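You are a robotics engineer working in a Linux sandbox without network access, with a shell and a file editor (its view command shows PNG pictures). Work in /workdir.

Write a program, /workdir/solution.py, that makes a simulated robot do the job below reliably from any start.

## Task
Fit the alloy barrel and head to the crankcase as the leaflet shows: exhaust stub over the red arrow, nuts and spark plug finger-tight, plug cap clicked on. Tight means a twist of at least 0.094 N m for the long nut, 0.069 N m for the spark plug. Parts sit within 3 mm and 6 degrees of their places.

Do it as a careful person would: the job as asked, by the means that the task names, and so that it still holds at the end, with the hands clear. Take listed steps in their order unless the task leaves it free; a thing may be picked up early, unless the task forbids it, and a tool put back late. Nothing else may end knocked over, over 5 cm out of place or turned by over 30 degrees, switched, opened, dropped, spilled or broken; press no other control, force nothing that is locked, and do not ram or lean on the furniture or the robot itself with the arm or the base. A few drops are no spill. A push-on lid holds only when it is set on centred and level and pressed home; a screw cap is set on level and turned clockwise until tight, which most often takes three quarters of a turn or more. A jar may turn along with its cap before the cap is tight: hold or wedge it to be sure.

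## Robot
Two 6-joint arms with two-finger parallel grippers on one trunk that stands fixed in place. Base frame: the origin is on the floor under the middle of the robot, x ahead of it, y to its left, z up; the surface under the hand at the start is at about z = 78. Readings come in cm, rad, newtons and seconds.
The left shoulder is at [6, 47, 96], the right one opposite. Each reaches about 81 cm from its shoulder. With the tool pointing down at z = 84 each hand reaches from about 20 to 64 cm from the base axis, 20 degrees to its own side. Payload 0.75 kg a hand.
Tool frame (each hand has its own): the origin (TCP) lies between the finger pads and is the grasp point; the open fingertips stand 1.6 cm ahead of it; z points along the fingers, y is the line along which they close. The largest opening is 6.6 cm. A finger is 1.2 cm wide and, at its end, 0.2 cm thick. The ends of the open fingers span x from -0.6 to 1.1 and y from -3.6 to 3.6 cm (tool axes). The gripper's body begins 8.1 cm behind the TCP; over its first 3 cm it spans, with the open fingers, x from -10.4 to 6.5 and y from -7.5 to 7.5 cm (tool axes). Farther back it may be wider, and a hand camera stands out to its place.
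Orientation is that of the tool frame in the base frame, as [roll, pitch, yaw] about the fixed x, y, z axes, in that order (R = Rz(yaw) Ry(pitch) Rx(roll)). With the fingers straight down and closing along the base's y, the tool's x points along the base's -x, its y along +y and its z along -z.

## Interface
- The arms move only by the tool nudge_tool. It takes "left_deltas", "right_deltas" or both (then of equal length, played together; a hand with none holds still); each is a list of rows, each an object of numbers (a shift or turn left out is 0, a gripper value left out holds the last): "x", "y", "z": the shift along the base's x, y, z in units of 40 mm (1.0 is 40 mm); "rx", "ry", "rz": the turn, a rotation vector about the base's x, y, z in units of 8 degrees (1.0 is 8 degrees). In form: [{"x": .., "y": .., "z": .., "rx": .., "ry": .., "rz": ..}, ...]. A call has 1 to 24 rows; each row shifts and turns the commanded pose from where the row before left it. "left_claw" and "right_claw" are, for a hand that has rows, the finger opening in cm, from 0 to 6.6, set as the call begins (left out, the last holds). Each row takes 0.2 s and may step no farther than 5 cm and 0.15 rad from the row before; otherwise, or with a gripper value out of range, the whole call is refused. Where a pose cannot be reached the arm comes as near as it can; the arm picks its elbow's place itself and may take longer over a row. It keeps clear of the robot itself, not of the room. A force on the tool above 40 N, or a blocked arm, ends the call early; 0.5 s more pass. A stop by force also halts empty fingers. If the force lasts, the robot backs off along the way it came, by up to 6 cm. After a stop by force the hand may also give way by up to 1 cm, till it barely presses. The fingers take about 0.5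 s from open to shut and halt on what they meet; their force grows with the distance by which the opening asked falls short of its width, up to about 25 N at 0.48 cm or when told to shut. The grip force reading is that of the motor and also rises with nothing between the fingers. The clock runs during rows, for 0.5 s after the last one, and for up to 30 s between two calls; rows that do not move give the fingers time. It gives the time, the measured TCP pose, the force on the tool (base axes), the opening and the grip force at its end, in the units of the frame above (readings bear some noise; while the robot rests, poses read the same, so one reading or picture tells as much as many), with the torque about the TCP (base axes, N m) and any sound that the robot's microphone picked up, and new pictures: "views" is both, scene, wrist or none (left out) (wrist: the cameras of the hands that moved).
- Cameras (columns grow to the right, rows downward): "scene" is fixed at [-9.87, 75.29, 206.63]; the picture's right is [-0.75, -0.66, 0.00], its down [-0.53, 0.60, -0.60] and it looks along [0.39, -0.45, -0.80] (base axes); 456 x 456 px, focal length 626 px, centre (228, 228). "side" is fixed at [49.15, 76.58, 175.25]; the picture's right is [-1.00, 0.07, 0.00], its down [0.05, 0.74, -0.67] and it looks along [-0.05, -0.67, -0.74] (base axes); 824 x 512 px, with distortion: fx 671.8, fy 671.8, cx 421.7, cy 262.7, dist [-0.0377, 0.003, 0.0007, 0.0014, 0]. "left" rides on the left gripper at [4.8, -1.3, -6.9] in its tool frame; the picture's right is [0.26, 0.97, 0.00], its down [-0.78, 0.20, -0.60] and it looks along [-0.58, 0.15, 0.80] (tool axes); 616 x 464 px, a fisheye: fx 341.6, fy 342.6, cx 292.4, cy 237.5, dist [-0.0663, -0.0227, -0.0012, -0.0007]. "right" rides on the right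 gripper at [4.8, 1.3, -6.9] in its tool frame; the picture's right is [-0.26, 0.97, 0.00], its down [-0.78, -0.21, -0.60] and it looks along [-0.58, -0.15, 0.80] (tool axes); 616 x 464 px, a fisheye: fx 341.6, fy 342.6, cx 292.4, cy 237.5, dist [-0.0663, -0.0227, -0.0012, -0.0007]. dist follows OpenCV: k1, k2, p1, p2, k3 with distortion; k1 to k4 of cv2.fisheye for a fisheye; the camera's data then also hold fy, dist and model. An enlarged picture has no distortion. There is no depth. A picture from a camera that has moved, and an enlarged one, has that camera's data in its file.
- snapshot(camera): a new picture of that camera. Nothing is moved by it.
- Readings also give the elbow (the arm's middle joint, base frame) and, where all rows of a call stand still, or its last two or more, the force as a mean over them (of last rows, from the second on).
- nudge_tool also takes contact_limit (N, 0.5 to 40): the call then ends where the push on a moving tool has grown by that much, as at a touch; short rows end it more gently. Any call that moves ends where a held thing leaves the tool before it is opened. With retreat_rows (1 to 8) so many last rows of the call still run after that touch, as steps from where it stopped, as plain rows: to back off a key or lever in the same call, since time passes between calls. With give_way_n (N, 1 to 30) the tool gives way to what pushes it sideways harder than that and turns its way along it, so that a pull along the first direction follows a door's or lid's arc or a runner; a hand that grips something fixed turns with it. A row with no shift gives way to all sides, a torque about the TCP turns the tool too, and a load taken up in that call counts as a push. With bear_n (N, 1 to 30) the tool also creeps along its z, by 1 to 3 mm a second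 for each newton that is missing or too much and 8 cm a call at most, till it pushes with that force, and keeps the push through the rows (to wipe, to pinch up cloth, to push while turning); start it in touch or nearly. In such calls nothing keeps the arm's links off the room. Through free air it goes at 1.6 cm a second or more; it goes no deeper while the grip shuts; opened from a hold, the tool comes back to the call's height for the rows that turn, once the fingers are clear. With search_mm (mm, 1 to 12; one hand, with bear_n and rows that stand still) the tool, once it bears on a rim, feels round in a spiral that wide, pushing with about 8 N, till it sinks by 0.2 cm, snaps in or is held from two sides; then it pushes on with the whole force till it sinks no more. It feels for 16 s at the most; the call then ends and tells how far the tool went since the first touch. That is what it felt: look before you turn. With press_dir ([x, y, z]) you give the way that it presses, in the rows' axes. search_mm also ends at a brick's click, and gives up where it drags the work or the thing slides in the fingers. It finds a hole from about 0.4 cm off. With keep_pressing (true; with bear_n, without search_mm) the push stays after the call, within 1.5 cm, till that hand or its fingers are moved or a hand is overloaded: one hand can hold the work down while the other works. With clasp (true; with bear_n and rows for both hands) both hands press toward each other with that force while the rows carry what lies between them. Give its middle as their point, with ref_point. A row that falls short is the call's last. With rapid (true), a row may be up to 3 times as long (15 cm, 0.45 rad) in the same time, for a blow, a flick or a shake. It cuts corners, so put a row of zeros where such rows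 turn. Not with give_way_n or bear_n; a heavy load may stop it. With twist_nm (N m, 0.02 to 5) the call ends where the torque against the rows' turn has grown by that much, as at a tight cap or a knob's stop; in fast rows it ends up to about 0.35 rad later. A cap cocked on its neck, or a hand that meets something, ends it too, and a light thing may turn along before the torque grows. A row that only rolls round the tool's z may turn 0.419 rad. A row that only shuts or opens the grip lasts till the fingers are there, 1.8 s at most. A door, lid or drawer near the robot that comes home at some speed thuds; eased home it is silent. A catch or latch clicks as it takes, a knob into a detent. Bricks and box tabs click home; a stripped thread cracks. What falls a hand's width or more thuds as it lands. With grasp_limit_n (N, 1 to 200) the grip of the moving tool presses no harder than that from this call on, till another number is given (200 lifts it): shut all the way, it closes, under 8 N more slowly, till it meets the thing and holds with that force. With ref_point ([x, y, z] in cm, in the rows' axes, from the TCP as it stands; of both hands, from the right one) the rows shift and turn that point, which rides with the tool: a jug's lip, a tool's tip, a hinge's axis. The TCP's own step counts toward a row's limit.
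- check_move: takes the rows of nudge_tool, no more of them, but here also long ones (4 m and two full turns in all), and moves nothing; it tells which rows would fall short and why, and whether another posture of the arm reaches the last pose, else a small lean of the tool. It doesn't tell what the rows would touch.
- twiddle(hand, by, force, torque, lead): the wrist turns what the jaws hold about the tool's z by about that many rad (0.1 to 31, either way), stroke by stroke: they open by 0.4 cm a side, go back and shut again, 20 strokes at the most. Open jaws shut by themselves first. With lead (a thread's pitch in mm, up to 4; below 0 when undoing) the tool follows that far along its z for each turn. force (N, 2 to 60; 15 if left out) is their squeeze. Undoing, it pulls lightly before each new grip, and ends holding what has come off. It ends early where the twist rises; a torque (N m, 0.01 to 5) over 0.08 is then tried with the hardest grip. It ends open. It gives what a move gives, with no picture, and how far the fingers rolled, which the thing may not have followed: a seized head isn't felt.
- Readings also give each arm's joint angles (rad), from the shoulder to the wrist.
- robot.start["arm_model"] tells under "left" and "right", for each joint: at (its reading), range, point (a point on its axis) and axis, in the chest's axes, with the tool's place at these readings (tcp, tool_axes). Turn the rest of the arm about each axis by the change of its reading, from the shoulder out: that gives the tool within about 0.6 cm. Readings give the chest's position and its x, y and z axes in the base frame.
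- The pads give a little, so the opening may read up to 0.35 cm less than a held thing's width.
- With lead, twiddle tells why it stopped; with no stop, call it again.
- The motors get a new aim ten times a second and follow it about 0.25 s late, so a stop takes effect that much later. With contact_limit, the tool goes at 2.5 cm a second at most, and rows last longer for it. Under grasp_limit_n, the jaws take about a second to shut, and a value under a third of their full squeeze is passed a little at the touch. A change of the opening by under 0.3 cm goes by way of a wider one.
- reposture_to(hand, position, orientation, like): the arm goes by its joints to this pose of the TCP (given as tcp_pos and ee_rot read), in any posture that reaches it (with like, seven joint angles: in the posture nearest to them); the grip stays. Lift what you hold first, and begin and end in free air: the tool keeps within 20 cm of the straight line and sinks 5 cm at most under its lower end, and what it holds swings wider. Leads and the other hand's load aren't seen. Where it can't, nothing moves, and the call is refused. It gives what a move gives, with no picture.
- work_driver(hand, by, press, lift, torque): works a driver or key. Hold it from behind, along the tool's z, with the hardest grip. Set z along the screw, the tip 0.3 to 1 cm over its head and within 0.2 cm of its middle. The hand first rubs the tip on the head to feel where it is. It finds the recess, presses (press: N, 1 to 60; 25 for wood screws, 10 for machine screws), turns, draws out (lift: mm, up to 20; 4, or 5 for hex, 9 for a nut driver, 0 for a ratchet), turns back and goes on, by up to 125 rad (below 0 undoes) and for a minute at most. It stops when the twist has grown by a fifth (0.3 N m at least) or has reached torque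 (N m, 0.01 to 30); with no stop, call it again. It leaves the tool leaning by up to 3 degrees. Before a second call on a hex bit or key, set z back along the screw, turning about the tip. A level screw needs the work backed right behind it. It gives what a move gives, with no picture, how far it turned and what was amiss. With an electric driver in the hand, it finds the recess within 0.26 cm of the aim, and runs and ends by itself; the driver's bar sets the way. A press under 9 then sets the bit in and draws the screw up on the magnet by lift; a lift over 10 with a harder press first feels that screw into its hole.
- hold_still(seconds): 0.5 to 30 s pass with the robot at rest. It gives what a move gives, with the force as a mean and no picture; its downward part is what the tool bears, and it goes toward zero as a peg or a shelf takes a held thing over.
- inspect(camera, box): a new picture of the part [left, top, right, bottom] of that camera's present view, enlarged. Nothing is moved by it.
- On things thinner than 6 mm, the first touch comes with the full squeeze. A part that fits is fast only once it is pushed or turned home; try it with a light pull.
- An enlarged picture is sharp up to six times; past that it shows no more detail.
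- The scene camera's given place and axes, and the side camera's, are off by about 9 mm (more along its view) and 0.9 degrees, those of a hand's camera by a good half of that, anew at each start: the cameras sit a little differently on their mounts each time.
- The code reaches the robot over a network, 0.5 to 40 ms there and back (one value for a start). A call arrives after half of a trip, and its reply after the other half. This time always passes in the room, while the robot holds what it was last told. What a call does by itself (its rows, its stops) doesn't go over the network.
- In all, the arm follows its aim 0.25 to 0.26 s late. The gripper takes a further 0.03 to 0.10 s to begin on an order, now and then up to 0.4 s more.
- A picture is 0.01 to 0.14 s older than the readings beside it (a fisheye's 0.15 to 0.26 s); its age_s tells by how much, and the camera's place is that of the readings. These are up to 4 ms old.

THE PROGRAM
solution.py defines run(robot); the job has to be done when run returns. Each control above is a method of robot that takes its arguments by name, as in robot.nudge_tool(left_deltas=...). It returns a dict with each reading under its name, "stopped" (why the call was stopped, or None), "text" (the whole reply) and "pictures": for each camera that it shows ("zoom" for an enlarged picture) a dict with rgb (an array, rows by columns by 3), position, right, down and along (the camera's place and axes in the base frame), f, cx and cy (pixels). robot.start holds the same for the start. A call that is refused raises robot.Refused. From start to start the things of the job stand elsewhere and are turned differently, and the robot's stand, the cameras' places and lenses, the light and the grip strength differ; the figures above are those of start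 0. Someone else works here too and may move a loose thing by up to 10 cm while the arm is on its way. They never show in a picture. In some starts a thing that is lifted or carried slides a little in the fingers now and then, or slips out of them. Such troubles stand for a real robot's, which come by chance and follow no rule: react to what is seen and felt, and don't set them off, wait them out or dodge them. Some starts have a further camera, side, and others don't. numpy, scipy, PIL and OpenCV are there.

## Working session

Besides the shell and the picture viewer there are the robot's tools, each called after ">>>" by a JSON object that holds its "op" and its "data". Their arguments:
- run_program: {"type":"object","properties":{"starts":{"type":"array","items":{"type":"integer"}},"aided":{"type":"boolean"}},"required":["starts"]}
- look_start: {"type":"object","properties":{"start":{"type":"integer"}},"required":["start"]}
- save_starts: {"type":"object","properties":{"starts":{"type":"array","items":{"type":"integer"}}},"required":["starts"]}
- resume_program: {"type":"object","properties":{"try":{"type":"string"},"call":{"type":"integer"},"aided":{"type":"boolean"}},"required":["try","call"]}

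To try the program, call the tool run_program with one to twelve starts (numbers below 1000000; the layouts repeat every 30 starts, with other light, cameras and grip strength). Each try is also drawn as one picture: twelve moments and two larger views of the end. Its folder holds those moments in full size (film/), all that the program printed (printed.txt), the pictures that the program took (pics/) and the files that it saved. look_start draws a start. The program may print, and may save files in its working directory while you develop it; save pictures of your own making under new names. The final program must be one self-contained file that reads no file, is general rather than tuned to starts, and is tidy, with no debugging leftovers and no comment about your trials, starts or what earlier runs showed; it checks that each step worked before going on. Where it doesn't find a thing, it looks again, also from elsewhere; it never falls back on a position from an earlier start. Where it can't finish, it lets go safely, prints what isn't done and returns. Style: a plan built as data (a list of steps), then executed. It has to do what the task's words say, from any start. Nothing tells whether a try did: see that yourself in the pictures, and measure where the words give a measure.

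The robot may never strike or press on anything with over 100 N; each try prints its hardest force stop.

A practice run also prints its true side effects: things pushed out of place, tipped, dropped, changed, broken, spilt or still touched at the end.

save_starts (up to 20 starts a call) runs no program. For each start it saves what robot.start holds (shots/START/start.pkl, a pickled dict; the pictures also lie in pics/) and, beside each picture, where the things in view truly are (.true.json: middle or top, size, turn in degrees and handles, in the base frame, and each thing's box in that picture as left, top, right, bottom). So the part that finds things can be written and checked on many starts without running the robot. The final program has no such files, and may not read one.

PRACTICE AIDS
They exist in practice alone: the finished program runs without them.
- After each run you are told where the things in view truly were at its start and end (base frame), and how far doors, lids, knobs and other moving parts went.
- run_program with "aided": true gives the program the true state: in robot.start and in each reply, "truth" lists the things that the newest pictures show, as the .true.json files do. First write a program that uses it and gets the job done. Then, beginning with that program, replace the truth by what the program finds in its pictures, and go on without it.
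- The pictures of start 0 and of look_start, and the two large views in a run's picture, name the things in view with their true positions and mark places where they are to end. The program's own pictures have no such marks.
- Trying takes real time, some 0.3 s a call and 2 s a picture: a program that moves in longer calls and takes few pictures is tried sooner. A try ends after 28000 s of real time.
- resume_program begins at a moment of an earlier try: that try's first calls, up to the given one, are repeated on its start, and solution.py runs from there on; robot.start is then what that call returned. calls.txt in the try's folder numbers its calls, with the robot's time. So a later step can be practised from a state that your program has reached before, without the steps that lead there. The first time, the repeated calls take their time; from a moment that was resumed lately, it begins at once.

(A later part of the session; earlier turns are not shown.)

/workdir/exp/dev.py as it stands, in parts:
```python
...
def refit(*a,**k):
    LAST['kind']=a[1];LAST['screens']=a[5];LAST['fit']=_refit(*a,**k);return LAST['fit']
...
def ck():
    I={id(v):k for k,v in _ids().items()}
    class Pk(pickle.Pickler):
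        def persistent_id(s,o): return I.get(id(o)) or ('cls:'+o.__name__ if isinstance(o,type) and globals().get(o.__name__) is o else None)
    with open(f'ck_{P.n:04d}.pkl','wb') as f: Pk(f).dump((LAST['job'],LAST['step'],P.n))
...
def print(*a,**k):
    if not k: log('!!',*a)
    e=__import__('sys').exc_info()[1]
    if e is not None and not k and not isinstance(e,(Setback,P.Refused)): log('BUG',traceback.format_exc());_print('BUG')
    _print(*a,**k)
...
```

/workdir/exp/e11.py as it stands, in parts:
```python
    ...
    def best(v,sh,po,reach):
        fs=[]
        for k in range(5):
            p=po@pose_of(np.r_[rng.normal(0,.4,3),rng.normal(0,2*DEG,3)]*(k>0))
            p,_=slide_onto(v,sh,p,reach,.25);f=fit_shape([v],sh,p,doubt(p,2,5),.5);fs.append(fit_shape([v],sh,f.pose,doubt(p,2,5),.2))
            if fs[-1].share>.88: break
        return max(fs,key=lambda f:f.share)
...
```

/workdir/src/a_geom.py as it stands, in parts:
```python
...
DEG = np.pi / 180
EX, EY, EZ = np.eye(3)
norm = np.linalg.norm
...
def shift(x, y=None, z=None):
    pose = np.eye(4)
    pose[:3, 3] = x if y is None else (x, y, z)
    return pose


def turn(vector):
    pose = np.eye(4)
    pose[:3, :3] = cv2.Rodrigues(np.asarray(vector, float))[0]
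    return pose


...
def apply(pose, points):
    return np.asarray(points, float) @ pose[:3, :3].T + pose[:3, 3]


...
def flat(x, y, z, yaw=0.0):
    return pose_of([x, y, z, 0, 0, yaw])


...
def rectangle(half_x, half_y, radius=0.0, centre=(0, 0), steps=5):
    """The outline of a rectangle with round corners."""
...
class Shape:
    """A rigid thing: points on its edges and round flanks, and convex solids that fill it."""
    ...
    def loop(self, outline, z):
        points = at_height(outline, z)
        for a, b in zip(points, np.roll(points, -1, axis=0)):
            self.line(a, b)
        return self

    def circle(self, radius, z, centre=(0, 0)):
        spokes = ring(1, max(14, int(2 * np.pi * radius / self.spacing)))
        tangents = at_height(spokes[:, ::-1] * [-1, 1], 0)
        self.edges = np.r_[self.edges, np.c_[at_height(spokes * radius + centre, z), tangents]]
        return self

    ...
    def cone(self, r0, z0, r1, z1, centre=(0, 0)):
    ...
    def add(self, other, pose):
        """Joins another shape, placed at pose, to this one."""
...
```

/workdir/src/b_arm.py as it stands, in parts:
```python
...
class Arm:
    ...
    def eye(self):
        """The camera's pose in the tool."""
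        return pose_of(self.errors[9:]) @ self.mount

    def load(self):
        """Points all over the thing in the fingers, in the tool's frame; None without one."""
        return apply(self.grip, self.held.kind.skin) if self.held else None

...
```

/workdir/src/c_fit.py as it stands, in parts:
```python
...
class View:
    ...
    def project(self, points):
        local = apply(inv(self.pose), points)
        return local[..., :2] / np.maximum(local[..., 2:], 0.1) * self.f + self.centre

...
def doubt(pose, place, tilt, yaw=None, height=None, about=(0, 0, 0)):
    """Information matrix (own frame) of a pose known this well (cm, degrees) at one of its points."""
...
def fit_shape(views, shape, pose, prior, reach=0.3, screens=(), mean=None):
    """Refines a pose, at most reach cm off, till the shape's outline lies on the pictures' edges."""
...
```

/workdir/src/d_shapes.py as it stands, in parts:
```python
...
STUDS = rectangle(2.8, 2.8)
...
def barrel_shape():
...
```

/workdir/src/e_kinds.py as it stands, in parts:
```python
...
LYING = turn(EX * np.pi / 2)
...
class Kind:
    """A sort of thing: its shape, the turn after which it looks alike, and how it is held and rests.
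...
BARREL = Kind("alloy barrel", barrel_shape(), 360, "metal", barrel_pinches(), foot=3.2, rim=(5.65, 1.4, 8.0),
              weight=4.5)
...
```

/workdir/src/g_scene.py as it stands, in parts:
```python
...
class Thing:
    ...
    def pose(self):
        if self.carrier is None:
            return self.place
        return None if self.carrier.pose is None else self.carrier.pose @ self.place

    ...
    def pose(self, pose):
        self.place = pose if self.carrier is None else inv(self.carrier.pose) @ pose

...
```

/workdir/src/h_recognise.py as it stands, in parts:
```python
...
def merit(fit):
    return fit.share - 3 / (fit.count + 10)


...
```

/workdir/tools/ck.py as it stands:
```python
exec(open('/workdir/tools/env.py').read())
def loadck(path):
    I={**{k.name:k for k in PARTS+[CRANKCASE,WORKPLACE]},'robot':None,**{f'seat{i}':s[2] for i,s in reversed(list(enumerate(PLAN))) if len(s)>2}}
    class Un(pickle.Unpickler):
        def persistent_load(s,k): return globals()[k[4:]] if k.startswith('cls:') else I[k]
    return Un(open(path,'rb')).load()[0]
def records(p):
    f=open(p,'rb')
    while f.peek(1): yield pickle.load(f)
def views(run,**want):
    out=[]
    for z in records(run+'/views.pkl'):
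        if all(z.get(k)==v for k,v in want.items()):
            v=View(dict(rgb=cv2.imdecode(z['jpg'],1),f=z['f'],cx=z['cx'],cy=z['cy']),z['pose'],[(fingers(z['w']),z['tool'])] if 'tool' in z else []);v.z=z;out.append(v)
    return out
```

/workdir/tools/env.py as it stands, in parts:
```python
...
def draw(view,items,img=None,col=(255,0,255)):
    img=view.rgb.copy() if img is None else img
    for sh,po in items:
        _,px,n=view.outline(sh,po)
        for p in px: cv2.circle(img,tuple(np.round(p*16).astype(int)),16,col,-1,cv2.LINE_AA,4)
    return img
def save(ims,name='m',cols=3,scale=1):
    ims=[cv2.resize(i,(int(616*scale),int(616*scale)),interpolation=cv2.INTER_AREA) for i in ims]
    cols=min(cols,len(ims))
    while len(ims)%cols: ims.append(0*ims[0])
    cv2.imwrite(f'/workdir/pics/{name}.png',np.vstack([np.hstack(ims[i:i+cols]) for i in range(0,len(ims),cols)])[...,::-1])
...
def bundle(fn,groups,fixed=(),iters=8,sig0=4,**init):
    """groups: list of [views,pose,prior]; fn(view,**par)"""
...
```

View /workdir/pics/m.png

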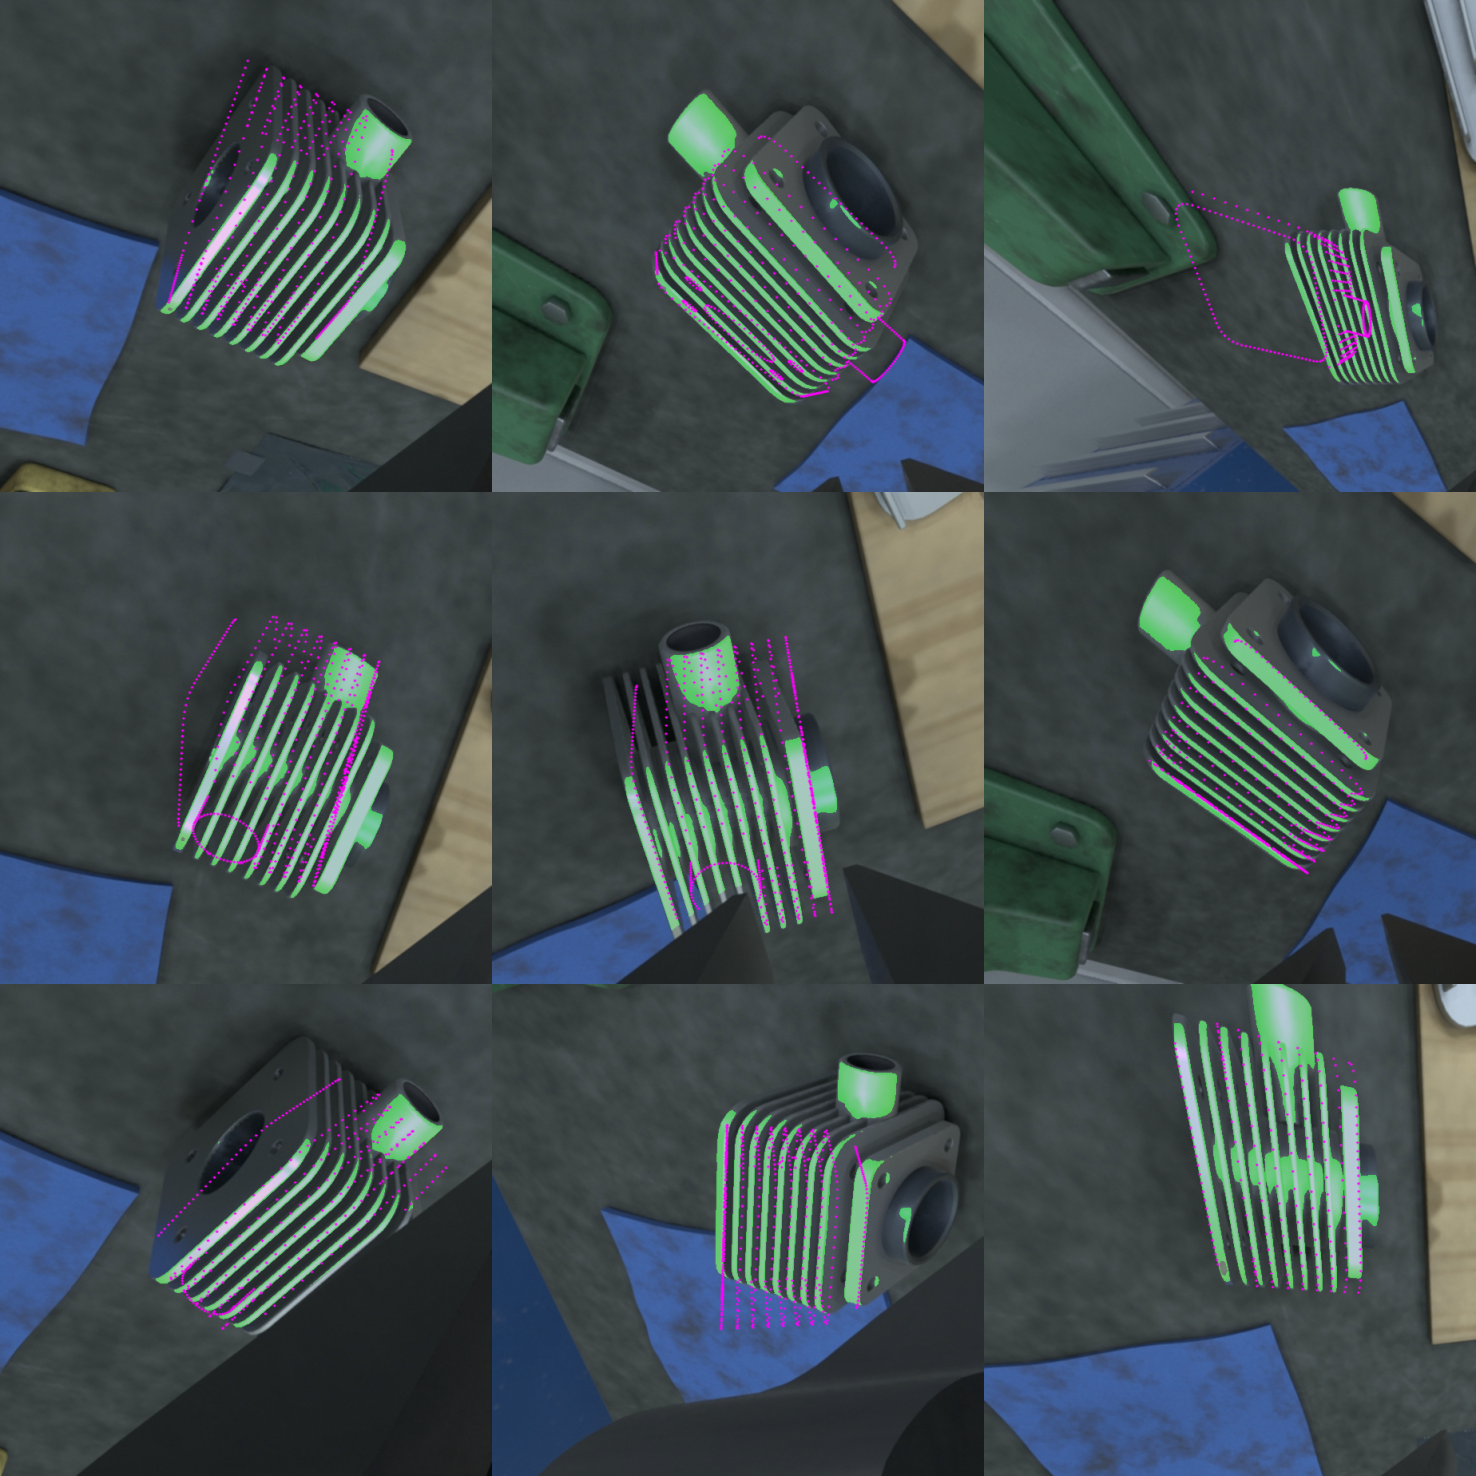

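```bash
cd /workdir; export OMP_NUM_THREADS=1 OPENBLAS_NUM_THREADS=1; cat > /tmp/t2.py <<'E'
exec(open('tools/ck.py').read())
R='runs/058_start669'
C=np.array([50.3,-36.4,83.4]);V={}
for v in views(R,kind='alloy barrel'):
    if v.z['n']>200 and norm(v.project(C)-308)<200: V.setdefault(v.z['n'],v)
print(len(V),list(V));V=list(V.values())[:9]
print([t for t in V[0].z['truth'] if 'barrel' in t['name']])
def sh(v=None,r=2.35,b=2.06,z0=0.,zf=1.38,zt=2.02,fl=3.95,zp=7.67):
    s=barrel_shape();s.edges=s.edges[(s.edges[:,2]>7.9)|(s.edges[:,1]<-5)]
    s.cone(r,z0,r,zf).circle(r,z0).circle(b,z0).loop(rectangle(fl,fl,1.1),zf).loop(rectangle(fl,fl,1.1),zt).loop(rectangle(4.67,4.67,1.55),zp)
    for st in STUDS: s.circle(.39,zf,st)
    return s
S=sh();best=[]
for yaw in (-15,-9,-3):
  for roll in (60,75,90,105,120):
    for dx in (-.5,.5):
      T=flat(49.6+dx,-36.6,83.65,yaw*DEG)@LYING@turn(EZ*roll*DEG)@shift(0,0,-4)
      f=fit_shape(V,S,T,doubt(T,1,10),1.);f=fit_shape(V,S,f.pose,doubt(T,1,10),.4);best.append(f)
f=max(best,key=merit);print(merit(f),apply(f.pose,BARREL.middle),f.pose[:3,2],-f.pose[:3,1])
g=[[V,f.pose,doubt(f.pose,.3,3)]];bundle(sh,g);T=g[0][1];np.save('/tmp/T.npy',T)
save([draw(v,[(S,T)]) for v in V],'m',3,.8)
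E
python3 /tmp/t2.py; sed -n '/^class Shape/,$p' src/a_geom.py
```

```text
66 [211, 218, 278, 281, 288, 300, 312, 321, 324, 350, 357, 360, 393, 396, 400, 424, 431, 452, 461, 488, 491, 498, 501, 525, 564, 567, 574, 592, 596, 599, 619, 622, 640, 656, 683, 710, 713, 746, 749, 772, 779, 813, 826, 846, 853, 910, 918, 921, 978, 985, 1015, 1018, 1022, 1051, 1083, 1089, 1092, 1117, 1120, 1127, 1130, 1172, 1197, 1229, 1234, 1237]
[{'name': 'alloy barrel', 'centre': [50.0, -35.6, 83.4], 'size': [11.3, 12.6, 8.0], 'yaw': -9.0, 'tilt': 90, 'foot_top_z': [76.6, 90.1]}]
0.3493865458273866 [ 50.19 -36.64  83.39] [-0.18 -0.98  0.01] [ 0.97 -0.17  0.19]
sh r=2.456, b=2.203(±0.18), z0=0.105, zf=1.200, zt=1.953(±0.18), fl=3.881, zp=7.617 match 0.52
class Shape:
    """A rigid thing: points on its edges and round flanks, and convex solids that fill it."""

    def __init__(self, spacing):
        self.spacing = spacing
        self.edges = np.zeros((0, 6))     # point, tangent
        self.flanks = np.zeros((0, 8))    # point on the axis, axis, radius, slope
        self.planes = np.zeros((0, 4))    # of all solids; inside is negative
        self.firsts = []                  # each solid's first plane
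        self.solids = []                  # each solid's corners

    def _along(self, length):
        count = max(1, int(length / self.spacing + 0.37))
        return (np.arange(count)[:, None] + 0.5) / count

    def line(self, a, b):
        a, b = np.asarray(a, float), np.asarray(b, float)
        points = a + self._along(norm(b - a)) * (b - a)
        self.edges = np.r_[self.edges, np.c_[points, np.tile(unit(b - a), (len(points), 1))]]
        return self

    def loop(self, outline, z):
        points = at_height(outline, z)
        for a, b in zip(points, np.roll(points, -1, axis=0)):
            self.line(a, b)
        return self

    def circle(self, radius, z, centre=(0, 0)):
        spokes = ring(1, max(14, int(2 * np.pi * radius / self.spacing)))
        tangents = at_height(spokes[:, ::-1] * [-1, 1], 0)
        self.edges = np.r_[self.edges, np.c_[at_height(spokes * radius + centre, z), tangents]]
        return self

    def solid(self, corners):
        planes = np.unique(ConvexHull(corners).equations.round(6), axis=0)
        self.firsts.append(len(self.planes))
        self.planes = np.r_[self.planes, planes]
        self.solids.append(corners)
        return self

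    def prism(self, outline, z0, z1):
        return self.solid(np.r_[at_height(outline, z0), at_height(outline, z1)])

    def cone(self, r0, z0, r1, z1, centre=(0, 0)):
        part = self._along(z1 - z0)
        rows = np.tile([*centre, z0, 0, 0, 1, r0, (r1 - r0) / (z1 - z0)], (len(part), 1))
        rows[:, [2, 6]] += part * [z1 - z0, r1 - r0]
        self.flanks = np.r_[self.flanks, rows]
        sides = 8 if max(r0, r1) < 0.4 else 14
        return self.solid(np.r_[at_height(ring(r0, sides, centre), z0),
                                at_height(ring(r1, sides, centre), z1)])

    def add(self, other, pose):
        """Joins another shape, placed at pose, to this one."""
        r, e, f = pose[:3, :3].T, other.edges, other.flanks
        self.edges = np.r_[self.edges, np.c_[apply(pose, e[:, :3]), e[:, 3:] @ r]]
        self.flanks = np.r_[self.flanks, np.c_[apply(pose, f[:, :3]), f[:, 3:6] @ r, f[:, 6:]]]
        self.firsts += [len(self.planes) + k for k in other.firsts]
        self.planes = np.r_[self.planes, other.planes @ inv(pose)]
        self.solids += [apply(pose, corners) for corners in other.solids]
        return self

    def hides(self, points, eye, grow=-0.015):
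        """Which of the points cannot be seen from the eye, all in the shape's own frame."""
        start = (points @ self.planes[:, :3].T + self.planes[:, 3] - grow).astype(np.float32)
        rate = ((eye - points) @ self.planes[:, :3].T).astype(np.float32)
        cross = -start / np.where(rate == 0, np.float32(1e-9), rate)
        enter = np.maximum.reduceat(np.where(rate < 0, cross, 0), self.firsts, axis=1)
        leave = np.minimum.reduceat(np.where(rate < 0, 1, cross), self.firsts, axis=1)
        return (np.maximum(enter, 0) < np.minimum(leave, 1)).any(axis=1)

    def gap(self, points):
        """About how far each point lies outside the shape; negative inside."""
        outside = points @ self.planes[:, :3].T + self.planes[:, 3]
        return np.maximum.reduceat(outside, self.firsts, axis=1).min(axis=1)

    def outline(self, eye):
        """Points and tangents of the edges and silhouettes that are seen from the eye, but not end-on."""
        centre, axis, radius, slope = np.split(self.flanks, [3, 6, 7], axis=1)
        height = ((eye - centre) * axis).sum(axis=1, keepdims=True)
        radial = eye - centre - height * axis
        cosine = (radius + slope * height) / np.maximum(norm(radial, axis=1, keepdims=True), 1e-9)
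        sine = np.sqrt(np.maximum(0, 1 - cosine ** 2))
        rows = [self.edges]
        for side in (1, -1):
            spoke = cosine * unit(radial) + side * sine * np.cross(axis, unit(radial))
            rows.append(np.c_[centre + radius * spoke, axis + slope * spoke][sine[:, 0] > 0.1])
        rows = np.concatenate(rows)
        rows = rows[norm(np.cross(unit(rows[:, :3] - eye), rows[:, 3:]), axis=1) > 0.2]
        rows = rows[~self.hides(rows[:, :3], eye)]
        return rows[:, :3], rows[:, 3:]
```

View /workdir/pics/m.png

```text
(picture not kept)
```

```bash
cd /workdir; cat src/k_job.py; sed -n '/def follow/,$p' src/b_arm.py
```

```text
# ---------------------------------------------------------------- fitting the parts

# A part's place: the kind of thing that it goes on and its pose there; how far above that the two
# first meet, and at what height in the part; how far above it the fingers let go.
Seat = collections.namedtuple("Seat", "kind base pose entry mouth release")

# A way to turn a part: the fingertips' height over its seat and its width there, the twist (N m) that
# ends it, the angle of a stroke, and the most strokes that it is given.
Twirl = collections.namedtuple("Twirl", "height width twist stroke strokes")

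ATTEMPTS = 15           # at each step


class Job:
    """The steps of the job; each one can be taken up again from where it has got to."""

    def __init__(self, robot):
        self.right, self.left = Arm(robot, "right"), Arm(robot, "left")
        self.scene = Scene([self.right, self.left])
        self.sight = Sight(self.scene)
        self.hands = Hands(self.scene, self.sight)
        self.site = None        # where the crankcase has been drawn to

    def calibrate(self):
        for arm in self.scene.arms:
            arm.anchor()
            arm.follow([np.r_[arm.q[0], self.scene.home(arm)[1:5], arm.q[5]]])
        self.sight.calibrate()

    def survey(self):
        """Finds the parts; a small one that is hidden now is looked for again when its turn comes."""
        self.sight.search(self.scene.parts, rounds=1)
        self.sight.find([part for part in self.scene.parts if part.kind.radius > 2])
        self.scene.surveyed = True
        self.sight.search(self.scene.parts, rounds=2)

    def draw_near(self):
        self.hands.draw_near()
        self.right.jaws(FULL_OPENING)
        self.sight.calibration.marks.clear()
        self.sight.find_board()
        self.sight.find_arrow(self.right)
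        for _ in range(5):
            self.sight.sight_mark(self.right, self.scene.engine)
        self.site = self.scene.engine.pose

    def recover(self):
        """After a setback: notes what is lost, frees the hands, and sees whether the engine has moved."""
        scene, engine = self.scene, self.scene.engine
        for arm in scene.arms:
            arm.stay(3)
            thing = None if arm.held and self.hands.has_lost(arm) else arm.held
            if thing is engine or thing and thing.seat and self.gap(thing.seat, arm.tool() @ arm.grip) is not None:
                self.hands.release(arm)
                thing.rest_on(thing.seat and self.base_of(thing.seat))
            elif thing is None and arm.shut:
                arm.jaws(arm.opening + 1.0)
            scene.back_off(arm)
        if scene.surveyed and engine.pose is not None:
            if self.right.held and self.right.held.kind.weight:
                self.hands.put_down(self.right)
            self.sight.follow_engine(self.right)
            if self.site is not None and not scene.mounted() and (
                    engine.pose is None or apart(self.site, engine.pose)[0] > 1):
                self.draw_near()

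    def stand_back(self):
        """Puts down what the hands hold, and takes them away from the work."""
        self.hands.free_hands()
        for arm in self.scene.arms:
            self.scene.back_off(arm)
            self.scene.park(arm)

    def attempt(self, name, action, *arguments):
        """Carries out one step, and takes it up again after setbacks of any kind; tells whether it was done."""
        for number in range(ATTEMPTS):
            try:
                if number:
                    self.recover()
                action(self, *arguments)
                return True
            except Exception as setback:
                print(f"Setback in '{name}': {setback}")
        return False

    def base_of(self, seat):
        return next(thing for thing in [self.scene.engine] + self.scene.parts if thing.kind is seat.base)

    def part_for(self, seat):
        """The part meant for a seat; of several alike, the nearest that is still free."""
        parts = [thing for thing in self.scene.parts if thing.kind is seat.kind]
        if not any(thing.seat is seat for thing in parts):
            min((thing for thing in parts if thing.seat is None), key=lambda thing: np.inf if thing.pose is None
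                else norm(thing.middle() - self.right.shoulder)).seat = seat
        return next(thing for thing in parts if thing.seat is seat)

    def way_in(self, seat, grip, pinch):
        """Of the turns at which a part fits its seat, the one that suits a grip best; None if none does."""
        scene, ways = self.scene, []
        rise = seat.entry - seat.release + CLEAR - (1.2 if self.right.held else 0.6)
        place = self.base_of(seat).pose @ seat.pose
        for yaw in np.arange(0, 6.2, seat.kind.period if seat.kind.radius > 2 else np.pi / 6):
            tool = place @ flat(0, 0, seat.release + 0.2, yaw) @ inv(grip)
            q = scene.reach(self.right, tool, rise, pinch.width + 0.6, scene.standing(self.part_for(seat)))
            if q is not None and pinch.use == TO_MOUNT:
                ways.append((strain(q), yaw))
        return turn(EZ * min(ways)[1]) if ways else None

    def gap(self, seat, pose=None):
        """How far above its seat a part is, if it is started on it; else None."""
        pose = self.part_for(seat).pose if pose is None else pose
        if pose is None or self.base_of(seat).pose is None:
            return None
        local = inv(self.base_of(seat).pose @ seat.pose) @ pose
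        twist = wrap(yaw_of(local), seat.kind.period) if seat.kind.radius > 2 else 0
        on = norm(local[:2, 3]) < 0.45 and tilt_of(local) < 12 * DEG and abs(twist) < 6 * DEG
        return local[2, 3] if on and -0.6 < local[2, 3] < seat.entry - 0.25 else None

    def look_at_seat(self, seat):
        """Looks for a part on or over its seat, from other sides if need be."""
        arm, part, base = self.right, self.part_for(seat), self.base_of(seat)
        place = base.pose @ seat.pose
        yaws = (0, 20, 40) if seat.kind.period == 60 * DEG else (0,)
        poses = [place @ flat(0, 0, z, yaw * DEG)
                 for z in np.linspace(0, seat.entry, int(seat.entry / 1.2) + 2) for yaw in yaws]
        for attempt in range(3):
            if attempt:
                self.sight.face(arm, apply(place, seat.kind.skin), 20, 30, part)
            _, fit = self.sight.refit(arm, part, poses, doubt(place, 0.3, 4, 10, 0.6), 0.5)
            if fit:
                part.pose, gap = fit.pose, self.gap(seat, fit.pose)
                if gap is not None and (gap < 0.3 or seat.kind.radius < 2):
                    part.pose = place @ flat(0, 0, max(gap, 0), yaw_of(inv(place) @ fit.pose))
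                return part.rest_on(base)
        part.lose()

    def locate(self, base):
        """Measures anew where the engine is, unless a large part in the hand hides it, and then the
        thing on it that the next part goes on."""
        engine = self.scene.engine
        _, fit = self.sight.refit(self.right, engine, [engine.pose], doubt(engine.pose, 0.2, 0.3), 0.5)
        if fit:
            engine.pose = fit.pose
        elif not (self.right.held and self.right.held.kind in (BARREL, HEAD)):
            raise Setback("the engine is not where it was")
        if self.scene.mounted():
            prior = doubt(base.pose, 0.1, 0.1, height=0.01, about=2 * base.kind.middle)
            nuts = [part for part in self.scene.mounted() if part.kind is NUT and part.carrier is base]
            _, fit = self.sight.refit(self.right, base, [base.pose], prior, 0.15, riders=nuts)
            if fit and apart(fit.pose, base.pose)[0] < 0.3:
                base.pose = fit.pose

    def insert(self, seat):
        """Lines the part in the right hand up with its seat, and lowers it till it is on."""
        arm, base = self.right, self.base_of(seat)
        way = self.way_in(seat, arm.grip, arm.pinch)

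        def aim(lift):
            return base.pose @ seat.pose @ shift(0, 0, lift) @ way @ inv(arm.grip)

        rise = CLEAR - (arm.solve(aim(seat.entry + CLEAR)) is None)
        self.scene.go(arm, arm.solve(aim(seat.entry + rise), 0.05))
        for aside in np.r_[np.zeros((2, 2)), ring(0.13, 4)]:
            way[:2, 3] = aside
            arm.sounds.clear()
            self.hands.check_grip(arm)
            self.locate(base)
            arm.poise(aim(seat.entry + 0.4), 0.05, apply(arm.grip, EZ * seat.mouth), 16)
            if arm.sink(aim(max(seat.entry - 1.0, seat.release))[2, 3]) < min(0.5, seat.entry - seat.release - 0.2):
                return self.work_down(aim(seat.release))
            arm.straight(aim(seat.entry + 1.5))
        self.hands.put_down(arm)
        raise Setback(f"the {seat.kind.name} does not go on")

    def work_down(self, goal):
        """Lowers the right hand to a pose, and tries a little to each side where its load catches."""
        for aside in ring(0.18, 5)[[0, 2, 4, 1, 3]]:
            left = self.right.sink(goal[2, 3], 12.0)
            if left < 0.5:
                return
            self.right.settle(shift(*aside, left + 0.5) @ goal, 0.08, self.right.grip[:3, 3], 5)
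        self.right.sink(goal[2, 3], 12.0)

    def sits(self, seat, within):
        gap = self.gap(seat)
        return gap is not None and gap < within

    def start_on(self, seat, within):
        """Gets a part onto its seat, where the fingers still hold it, unless it is this near to it already."""
        part = self.part_for(seat)
        if part.pose is None and part.last is not None and norm((part.last - self.scene.engine.middle())[:2]) < 12:
            self.look_at_seat(seat)
        if self.right.held is part or not self.sits(seat, within):
            self.hands.fetch(part, lambda grip, pinch: self.way_in(seat, grip, pinch) is not None)
            self.insert(seat)

    def confirm(self, seat, within=0.3):
        """Lets go of a part, and makes sure that it sits on its seat, which may have moved with the engine."""
        if self.right.held:
            self.hands.release(self.right)
        self.look_at_seat(seat)
        if not self.sits(seat, within):
            self.part_for(seat).lose()
            self.locate(self.base_of(seat))
            self.look_at_seat(seat)
        if not self.sits(seat, within):
            raise Setback(f"the {seat.kind.name} is not on its seat")

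    def slide_on(self, seat):
        """Puts a part on the studs. A gasket that hangs on them is taken down by the next part."""
        within = seat.entry if seat.kind in GASKETS else 0.3
        self.start_on(seat, within)
        self.confirm(seat, within)

    def click_on(self, seat):
        arm = self.right
        self.start_on(seat, 0.3 if arm.heard("snap") else -1)
        for push in (12.0, 17.0, 22.0):
            if not arm.heard("snap"):
                arm.sink(arm.tool()[2, 3] - 1.0, push)
        self.confirm(seat)
        if not arm.heard("snap"):
            raise Setback(f"the {seat.kind.name} has not clicked")

    def wind(self, seat, twirl):
        """Turns a part clockwise, stroke by stroke, till it twice resists with a twist, or so hard that
        its corners prise the fingers apart; tells whether it did."""
        arm, opening, stops = self.right, twirl.width + 1.0, 0
        rise = seat.kind.height - twirl.height + CLEAR

        def grasp(lift, tool):
            place = self.base_of(seat).pose @ seat.pose @ shift(0, 0, twirl.height + lift)
            return frame(place[:3, 3], -place[:3, 2], tool[:3, 0]) @ inv(SPINDLE)

        if arm.held:
            self.hands.let_go(arm, opening)
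            self.part_for(seat).rest_on(self.base_of(seat))
            arm.straight(grasp(0, arm.tool()))
        else:
            arm.jaws(opening)
            self.scene.go(arm, arm.solve(grasp(rise, arm.leaning(self.scene.engine.middle(), 0, -FLAT)), 0.05))
            self.locate(self.base_of(seat))
            arm.poise(grasp(rise - CLEAR + 1, arm.tool()), 0.15, PAD)
            arm.sink(grasp(0, arm.tool())[2, 3])
        for _ in range(twirl.strokes):
            for lift in (0.1, 0.9, 1.7):
                arm.settle(grasp(lift, arm.tool()), 0.25, PAD, 4)
                if not arm.roll(-twirl.stroke / 2 - arm.q[5], 0.36, 0.25):
                    break
            arm.settle(grasp(0, arm.tool()), 0.1, PAD, 4)
            arm.jaws(0)
            if arm.opening < 0.5:
                raise self.hands.missed(self.part_for(seat), f"the {seat.kind.name} is not on its thread")
            for _ in range(8):
                left, width = twirl.stroke / 2 - arm.q[5], arm.opening
                if stops == 2 or left < 0.4:
                    break
                manner = (min(left, 0.69), 0.1) if stops or twirl.stroke < np.pi else (left, 0.34)
                stops = (arm.roll(*manner, twirl.twist) or arm.opening > width + 0.12) * (stops + 1)
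            arm.jaws(opening)
            if stops == 2:
                break
        arm.lift(rise, 5.0)
        return stops == 2

    def screw_on(self, seat, twirl):
        self.start_on(seat, seat.entry)
        self.wind(seat, twirl)
        self.confirm(seat)

    def tighten(self, seat, twirl):
        self.start_on(seat, seat.entry)
        if not self.wind(seat, twirl):
            raise Setback(f"the {seat.kind.name} does not come tight")
        self.confirm(seat)


FLAT = np.pi / 3
NUT_SEATS = [Seat(NUT, CRANKCASE, shift(*stud, 19.0), 1.1, 0, 0.5) for stud in STUDS[[0, 2, 1, 3]]]
PLUG_SEAT = Seat(PLUG, HEAD, shift(0, 0, 0.6), 1.2, 0, 0.3)
PLAN = [
    ("learn the errors of the arms", Job.calibrate),
    ("find the parts", Job.survey),
    ("draw the crankcase within reach", Job.draw_near),
    ("fit the base gasket", Job.slide_on, Seat(BASE_GASKET, CRANKCASE, shift(0, 0, 10.8), 9.3, 0, 5.8)),
    ("fit the barrel", Job.slide_on, Seat(BARREL, CRANKCASE, shift(0, 0, 9.7), 9.2, 1.2, 0)),
    ("fit the head gasket", Job.slide_on, Seat(HEAD_GASKET, CRANKCASE, shift(0, 0, 17.7), 2.4, 0, 0.8)),
    ("fit the head", Job.slide_on, Seat(HEAD, CRANKCASE, shift(0, 0, 17.8), 2.3, 0, 0)),
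    *[("run a long nut down", Job.screw_on, seat, Twirl(2.3, 1.4, 0.1, 5 * FLAT, 7)) for seat in NUT_SEATS],
    *[("tighten a long nut", Job.tighten, seat, Twirl(2.3, 1.4, twist, 2 * FLAT, 5))
      for twist in (0.1, 0.2) for seat in NUT_SEATS],
    ("screw the spark plug in", Job.screw_on, PLUG_SEAT, Twirl(3.5, 1.0, 0.1, 5 * FLAT, 7)),
    ("tighten the spark plug", Job.tighten, PLUG_SEAT, Twirl(2.2, 1.6, 0.18, 2 * FLAT, 5)),
    ("click the plug cap on", Job.click_on, Seat(CAP, PLUG, shift(0, 0, 3.2), 3.2, 0, 0)),
    ("take the hands clear", Job.stand_back),
]


def run(robot):
    """Works through the plan; its last step is taken even if an earlier one has failed."""
    job, undone = Job(robot), list(PLAN)
    while undone and job.attempt(*undone[0]):
        undone.pop(0)
    if len(undone) > 1 and job.attempt(*undone[-1]):
        undone.pop()
    print("Not done: " + "; ".join(name for name, *_ in undone) if undone else "The top end is fitted.")
    def follow(self, path, speed=18.0, **options):
        """Moves along a path of joint angles, at most this fast (cm/s), easing in and out."""
        corners = np.array([self.q] + list(path))
        dense = np.concatenate([np.linspace(a, b, int(np.abs(b - a).max() / 0.05) + 1, endpoint=False)
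                                for a, b in zip(corners, corners[1:])] + [corners[-1:]])
        poses = [link_poses(q)[-1] for q in dense]
        steps = np.array([apart(a, b) for a, b in zip(poses, poses[1:])]) / [0.2 * speed, 0.118]
        turns = np.diff(dense, axis=0)
        rises = -turns[:, 1] / [0.014 * max(STALL - self.burden(q), 0.35) for q in dense[:-1]]
        gone = np.r_[0, np.cumsum(np.c_[steps, np.abs(turns) / 0.2, rises].max(axis=1) + 1e-9)]
        for count in itertools.count(1):
            paces = np.minimum(1, 0.5 * np.minimum(np.arange(count) + 1, count - np.arange(count)))
            if paces.sum() >= gone[-1]:
                break
        marks = np.cumsum(paces) / paces.sum() * gone[-1]
        self.send(np.array([np.interp(marks, gone, joint) for joint in dense.T]).T, **options)

    def line(self, start, end, leeway=0.0):
        """The joint angles along the straight way between two poses, or None."""
        length, angle = apart(start, end)
        parts = np.linspace(0, 1, int(max(length / 1.5, angle / 0.15)) + 2)[1:]
        path = [self.solve(blend(start, end, part), leeway) for part in parts]
        if any(q is None for q in path) or np.abs(np.diff(path, axis=0)).max(initial=0) > 1:
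            return None
        return path

    def straight(self, pose, speed=8.0, **options):
        path = self.line(self.tool(), pose, leeway=0.05)
        if path is None:
            raise Setback(f"the {self.side} arm cannot reach far enough")
        self.follow(path, speed, **options)

    def lift(self, by, speed=8.0):
        self.straight(shift(0, 0, by) @ self.tool(), speed)

    def hoist(self, by):
        """Raises the tool; by the elbow alone if the shoulder is heavily laden, and by the shoulder
        alone if the arm is stretched."""
        q = self.solve(shift(0, 0, by) @ self.tool(), 0.05)
        if self.burden(self.q) > HEAVY and self.q[2] > 0.5:
            q = self.q + min(by / FOREARM, self.q[2] - 0.45) * np.array([0, 0, -1, 0, 1, 0])
        self.follow([self.q + by / 50 * np.array([0, -1, 0, 0, 1, 0]) if q is None else q], 5.0)

    def roll(self, angle, pace, twist):
        """Turns about the upright spindle, by pace (rad) a row; tells whether it met with a twist (N m)."""
        borne, lead = np.sign(angle) * self.torque[2], self.lead()
        if borne > twist + 0.04:
            return True
        spindle = link_poses(self.aim)[-1] @ SPINDLE
        self.command([joints_for(spindle @ turn(EZ * part) @ inv(SPINDLE))
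                      for part in np.linspace(0, angle, int(abs(angle) / pace) + 2)[1:]],
                     twist_nm=float(np.clip(twist - borne, 0.07, twist + 0.05)), rapid=pace > 0.14)
        if not self.reply["stopped"]:
            return False
        self.ease(lead)
        return True

    def poise(self, pose, within, point=(0, 0, 0), tries=12):
        """Comes down to a pose, noting what force the joints' friction feigns, and settles there."""
        self.straight(pose, 5.0)
        self.drag = self.force[2]
        self.settle(pose, within, point, tries)

    def sink(self, height, push=7.0):
        """Goes straight down to a height, or till something holds it up with this force (N), which
        it then takes off again. Tells how far above the height it is left. The force shows in its
        reading, or else in how far the tool falls short."""
        start, lead = self.tool(), self.lead()
        left, short, pushed = start[2, 3] - height, -0.3, 0.0
        for _ in range(30):
            if left < 0.04:
                break
            step, before = np.clip(max(min(left, 0.6), left / 3), 0.15, 1.2), left
            goal = blend(self.tool(), start, 0.5)
            goal[2, 3] = height + left - step
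            self.straight(goal, 3.0)
            left = self.tool()[2, 3] - height
            short += step - (before - left)
            pushed = max(self.force[2] - self.drag, STIFFNESS * short)
            if pushed < 3 and before - left > 0.5 * step:
                lead, short = self.lead(), min(short, 0)
            elif pushed > push * (1 if before - left < 0.5 * step else 1.6):
                break
        if pushed > 3:
            self.ease(lead)
        return left

    def settle(self, pose, within=0.06, point=(0, 0, 0), tries=12):
        """Works against the joints' friction till a point of the tool is this near to its goal.
        The last millimetres sideways are left to the wrist, whose joints stick least."""
        for attempt in range(tries):
            tool = self.tool()
            miss = np.r_[apply(pose, point) - apply(tool, point), turn_of(pose @ inv(tool))]
            rough = abs(miss[2]) > 0.1 + within + 0.03 * attempt or norm(miss[3:]) > (
                0.008 + 0.06 * within + 0.002 * attempt)
            if not rough and norm(miss[:2]) < within:
                return True
            step, rates = np.zeros(6), self.rates(point)
            if rough or norm(miss[:2]) > 0.3:
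                step = np.linalg.solve(rates, miss)
            else:
                step[3:5] = np.linalg.solve(rates[:2, 3:5], miss[:2]) * 0.6
            self.follow([self.q + step * min(1, 0.15 / np.abs(step).max())], speed=8.0)
        return False

    def look(self, points, margin):
        """An enlarged picture, by this hand's camera, of some points and a margin round them;
        None if they are out of view."""
        for _ in range(6):
            if not self.steady:
                before = self.q
                self.stay()
                self.steady = np.abs(self.q - before)[:3].max() < 0.006
        camera = self.tool() @ self.eye()
        local = apply(inv(camera), np.atleast_2d(points))
        pixels, size = lens_pixels(self.lens, local), np.array(self.lens["rgb"].shape[1::-1])
        inside = ((pixels > 0) & (pixels < size)).all(axis=1)
        if not inside.any():
            return None
        low, high = pixels[inside].min(axis=0), pixels[inside].max(axis=0)
        half = (high - low).max() / 2 + np.arctan(margin / norm(local.mean(axis=0))) * self.lens["f"]
        half = np.clip(half, 35, 190)
        middle = np.clip((low + high) / 2, half, size - half)
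        box = np.r_[middle - half, middle + half].round().astype(int).tolist()
        picture = self.robot.inspect(camera=self.side, box=box)["pictures"]["zoom"]
        return View(picture, camera, [(fingers(self.opening), self.tool())])
```

```bash
cd /workdir; export OMP_NUM_THREADS=1 OPENBLAS_NUM_THREADS=1; cat > /tmp/t3.py <<'E'
exec(open('tools/ck.py').read())
R='runs/058_start669'
T=np.load('/tmp/T.npy')@turn(EZ*np.pi);C=apply(T,BARREL.middle);V={}
for v in views(R,kind='alloy barrel'):
    if v.z['n']>200 and norm(v.project(C)-308)<200: V.setdefault(v.z['n'],v)
V=list(V.values())[:24]
def sh(v=None,r=2.42,b=2.06,z0=0.,zf=1.2,zt=1.95,fl=3.88,zp=7.65,f0=2.79,f1=2.95,fh=4.68,p=.718):
    s=barrel_shape();s.edges=s.edges[(s.edges[:,2]>7.9)|(s.edges[:,1]<-5)]
    s.cone(r,z0,r,zf).circle(r,z0).circle(b,z0).loop(rectangle(fl,fl,1.1),zf).loop(rectangle(fl+.07,fl+.07,1.1),zt).loop(rectangle(4.67,4.67,1.55),zp)
    for k in range(7): s.add(Shape(1.2).loop(rectangle(fh,fh,1.55),f0+p*k).loop(rectangle(fh,fh,1.55),f1+p*k),np.eye(4))
    for st in STUDS: s.circle(.39,zf,st)
    return s
S=sh();g=[]
for v in V:
    f=refit(v,Kind('x',S),[T],doubt(T,.2,1),.4,[]);g.append([[v],f.pose,doubt(T,.15,.5)]);print(v.z['n'],round(merit(f),2),f.count,end='; ')
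par,_=bundle(sh,g,fixed=('fh',),iters=5,sig0=2);S=sh(**par)
print([round(merit(fit_shape(x[0],S,x[1],x[2],.1)),2) for x in g])
save([draw(x[0][0],[(S,x[1])]) for x in g[:6]],'m',3,1)
E
time python3 /tmp/t3.py
```

```text
211 0.56 401; 218 0.62 378; 278 0.64 346; 281 0.52 299; 288 0.64 378; 300 0.59 351; 312 0.54 377; 321 0.54 240; 324 0.53 259; 350 0.65 455; 357 0.59 352; 360 0.55 229; 393 0.57 265; 396 0.57 358; 400 0.53 262; 424 0.49 322; 431 0.53 299; 452 0.64 404; 461 0.62 334; 488 0.6 424; 491 0.52 212; 498 0.5 252; 501 0.53 303; 525 0.56 392; sh r=2.415, b=2.109(±0.18), z0=0.144, zf=1.249, zt=1.933, fl=3.849, zp=7.611, f0=2.867, f1=2.867, p=0.713 match 0.8
[np.float64(0.83), np.float64(0.89), np.float64(0.93), np.float64(0.86), np.float64(0.9), np.float64(0.83), np.float64(0.82), np.float64(0.91), np.float64(0.86), np.float64(0.86), np.float64(0.87), np.float64(0.86), np.float64(0.95), np.float64(0.79), np.float64(0.88), np.float64(0.8), np.float64(0.8), np.float64(0.86), np.float64(0.82), np.float64(0.81), np.float64(0.9), np.float64(0.89), np.float64(0.8), np.float64(0.8)]
real	0m43.395s
user	0m41.670s
sys	0m0.999s
```

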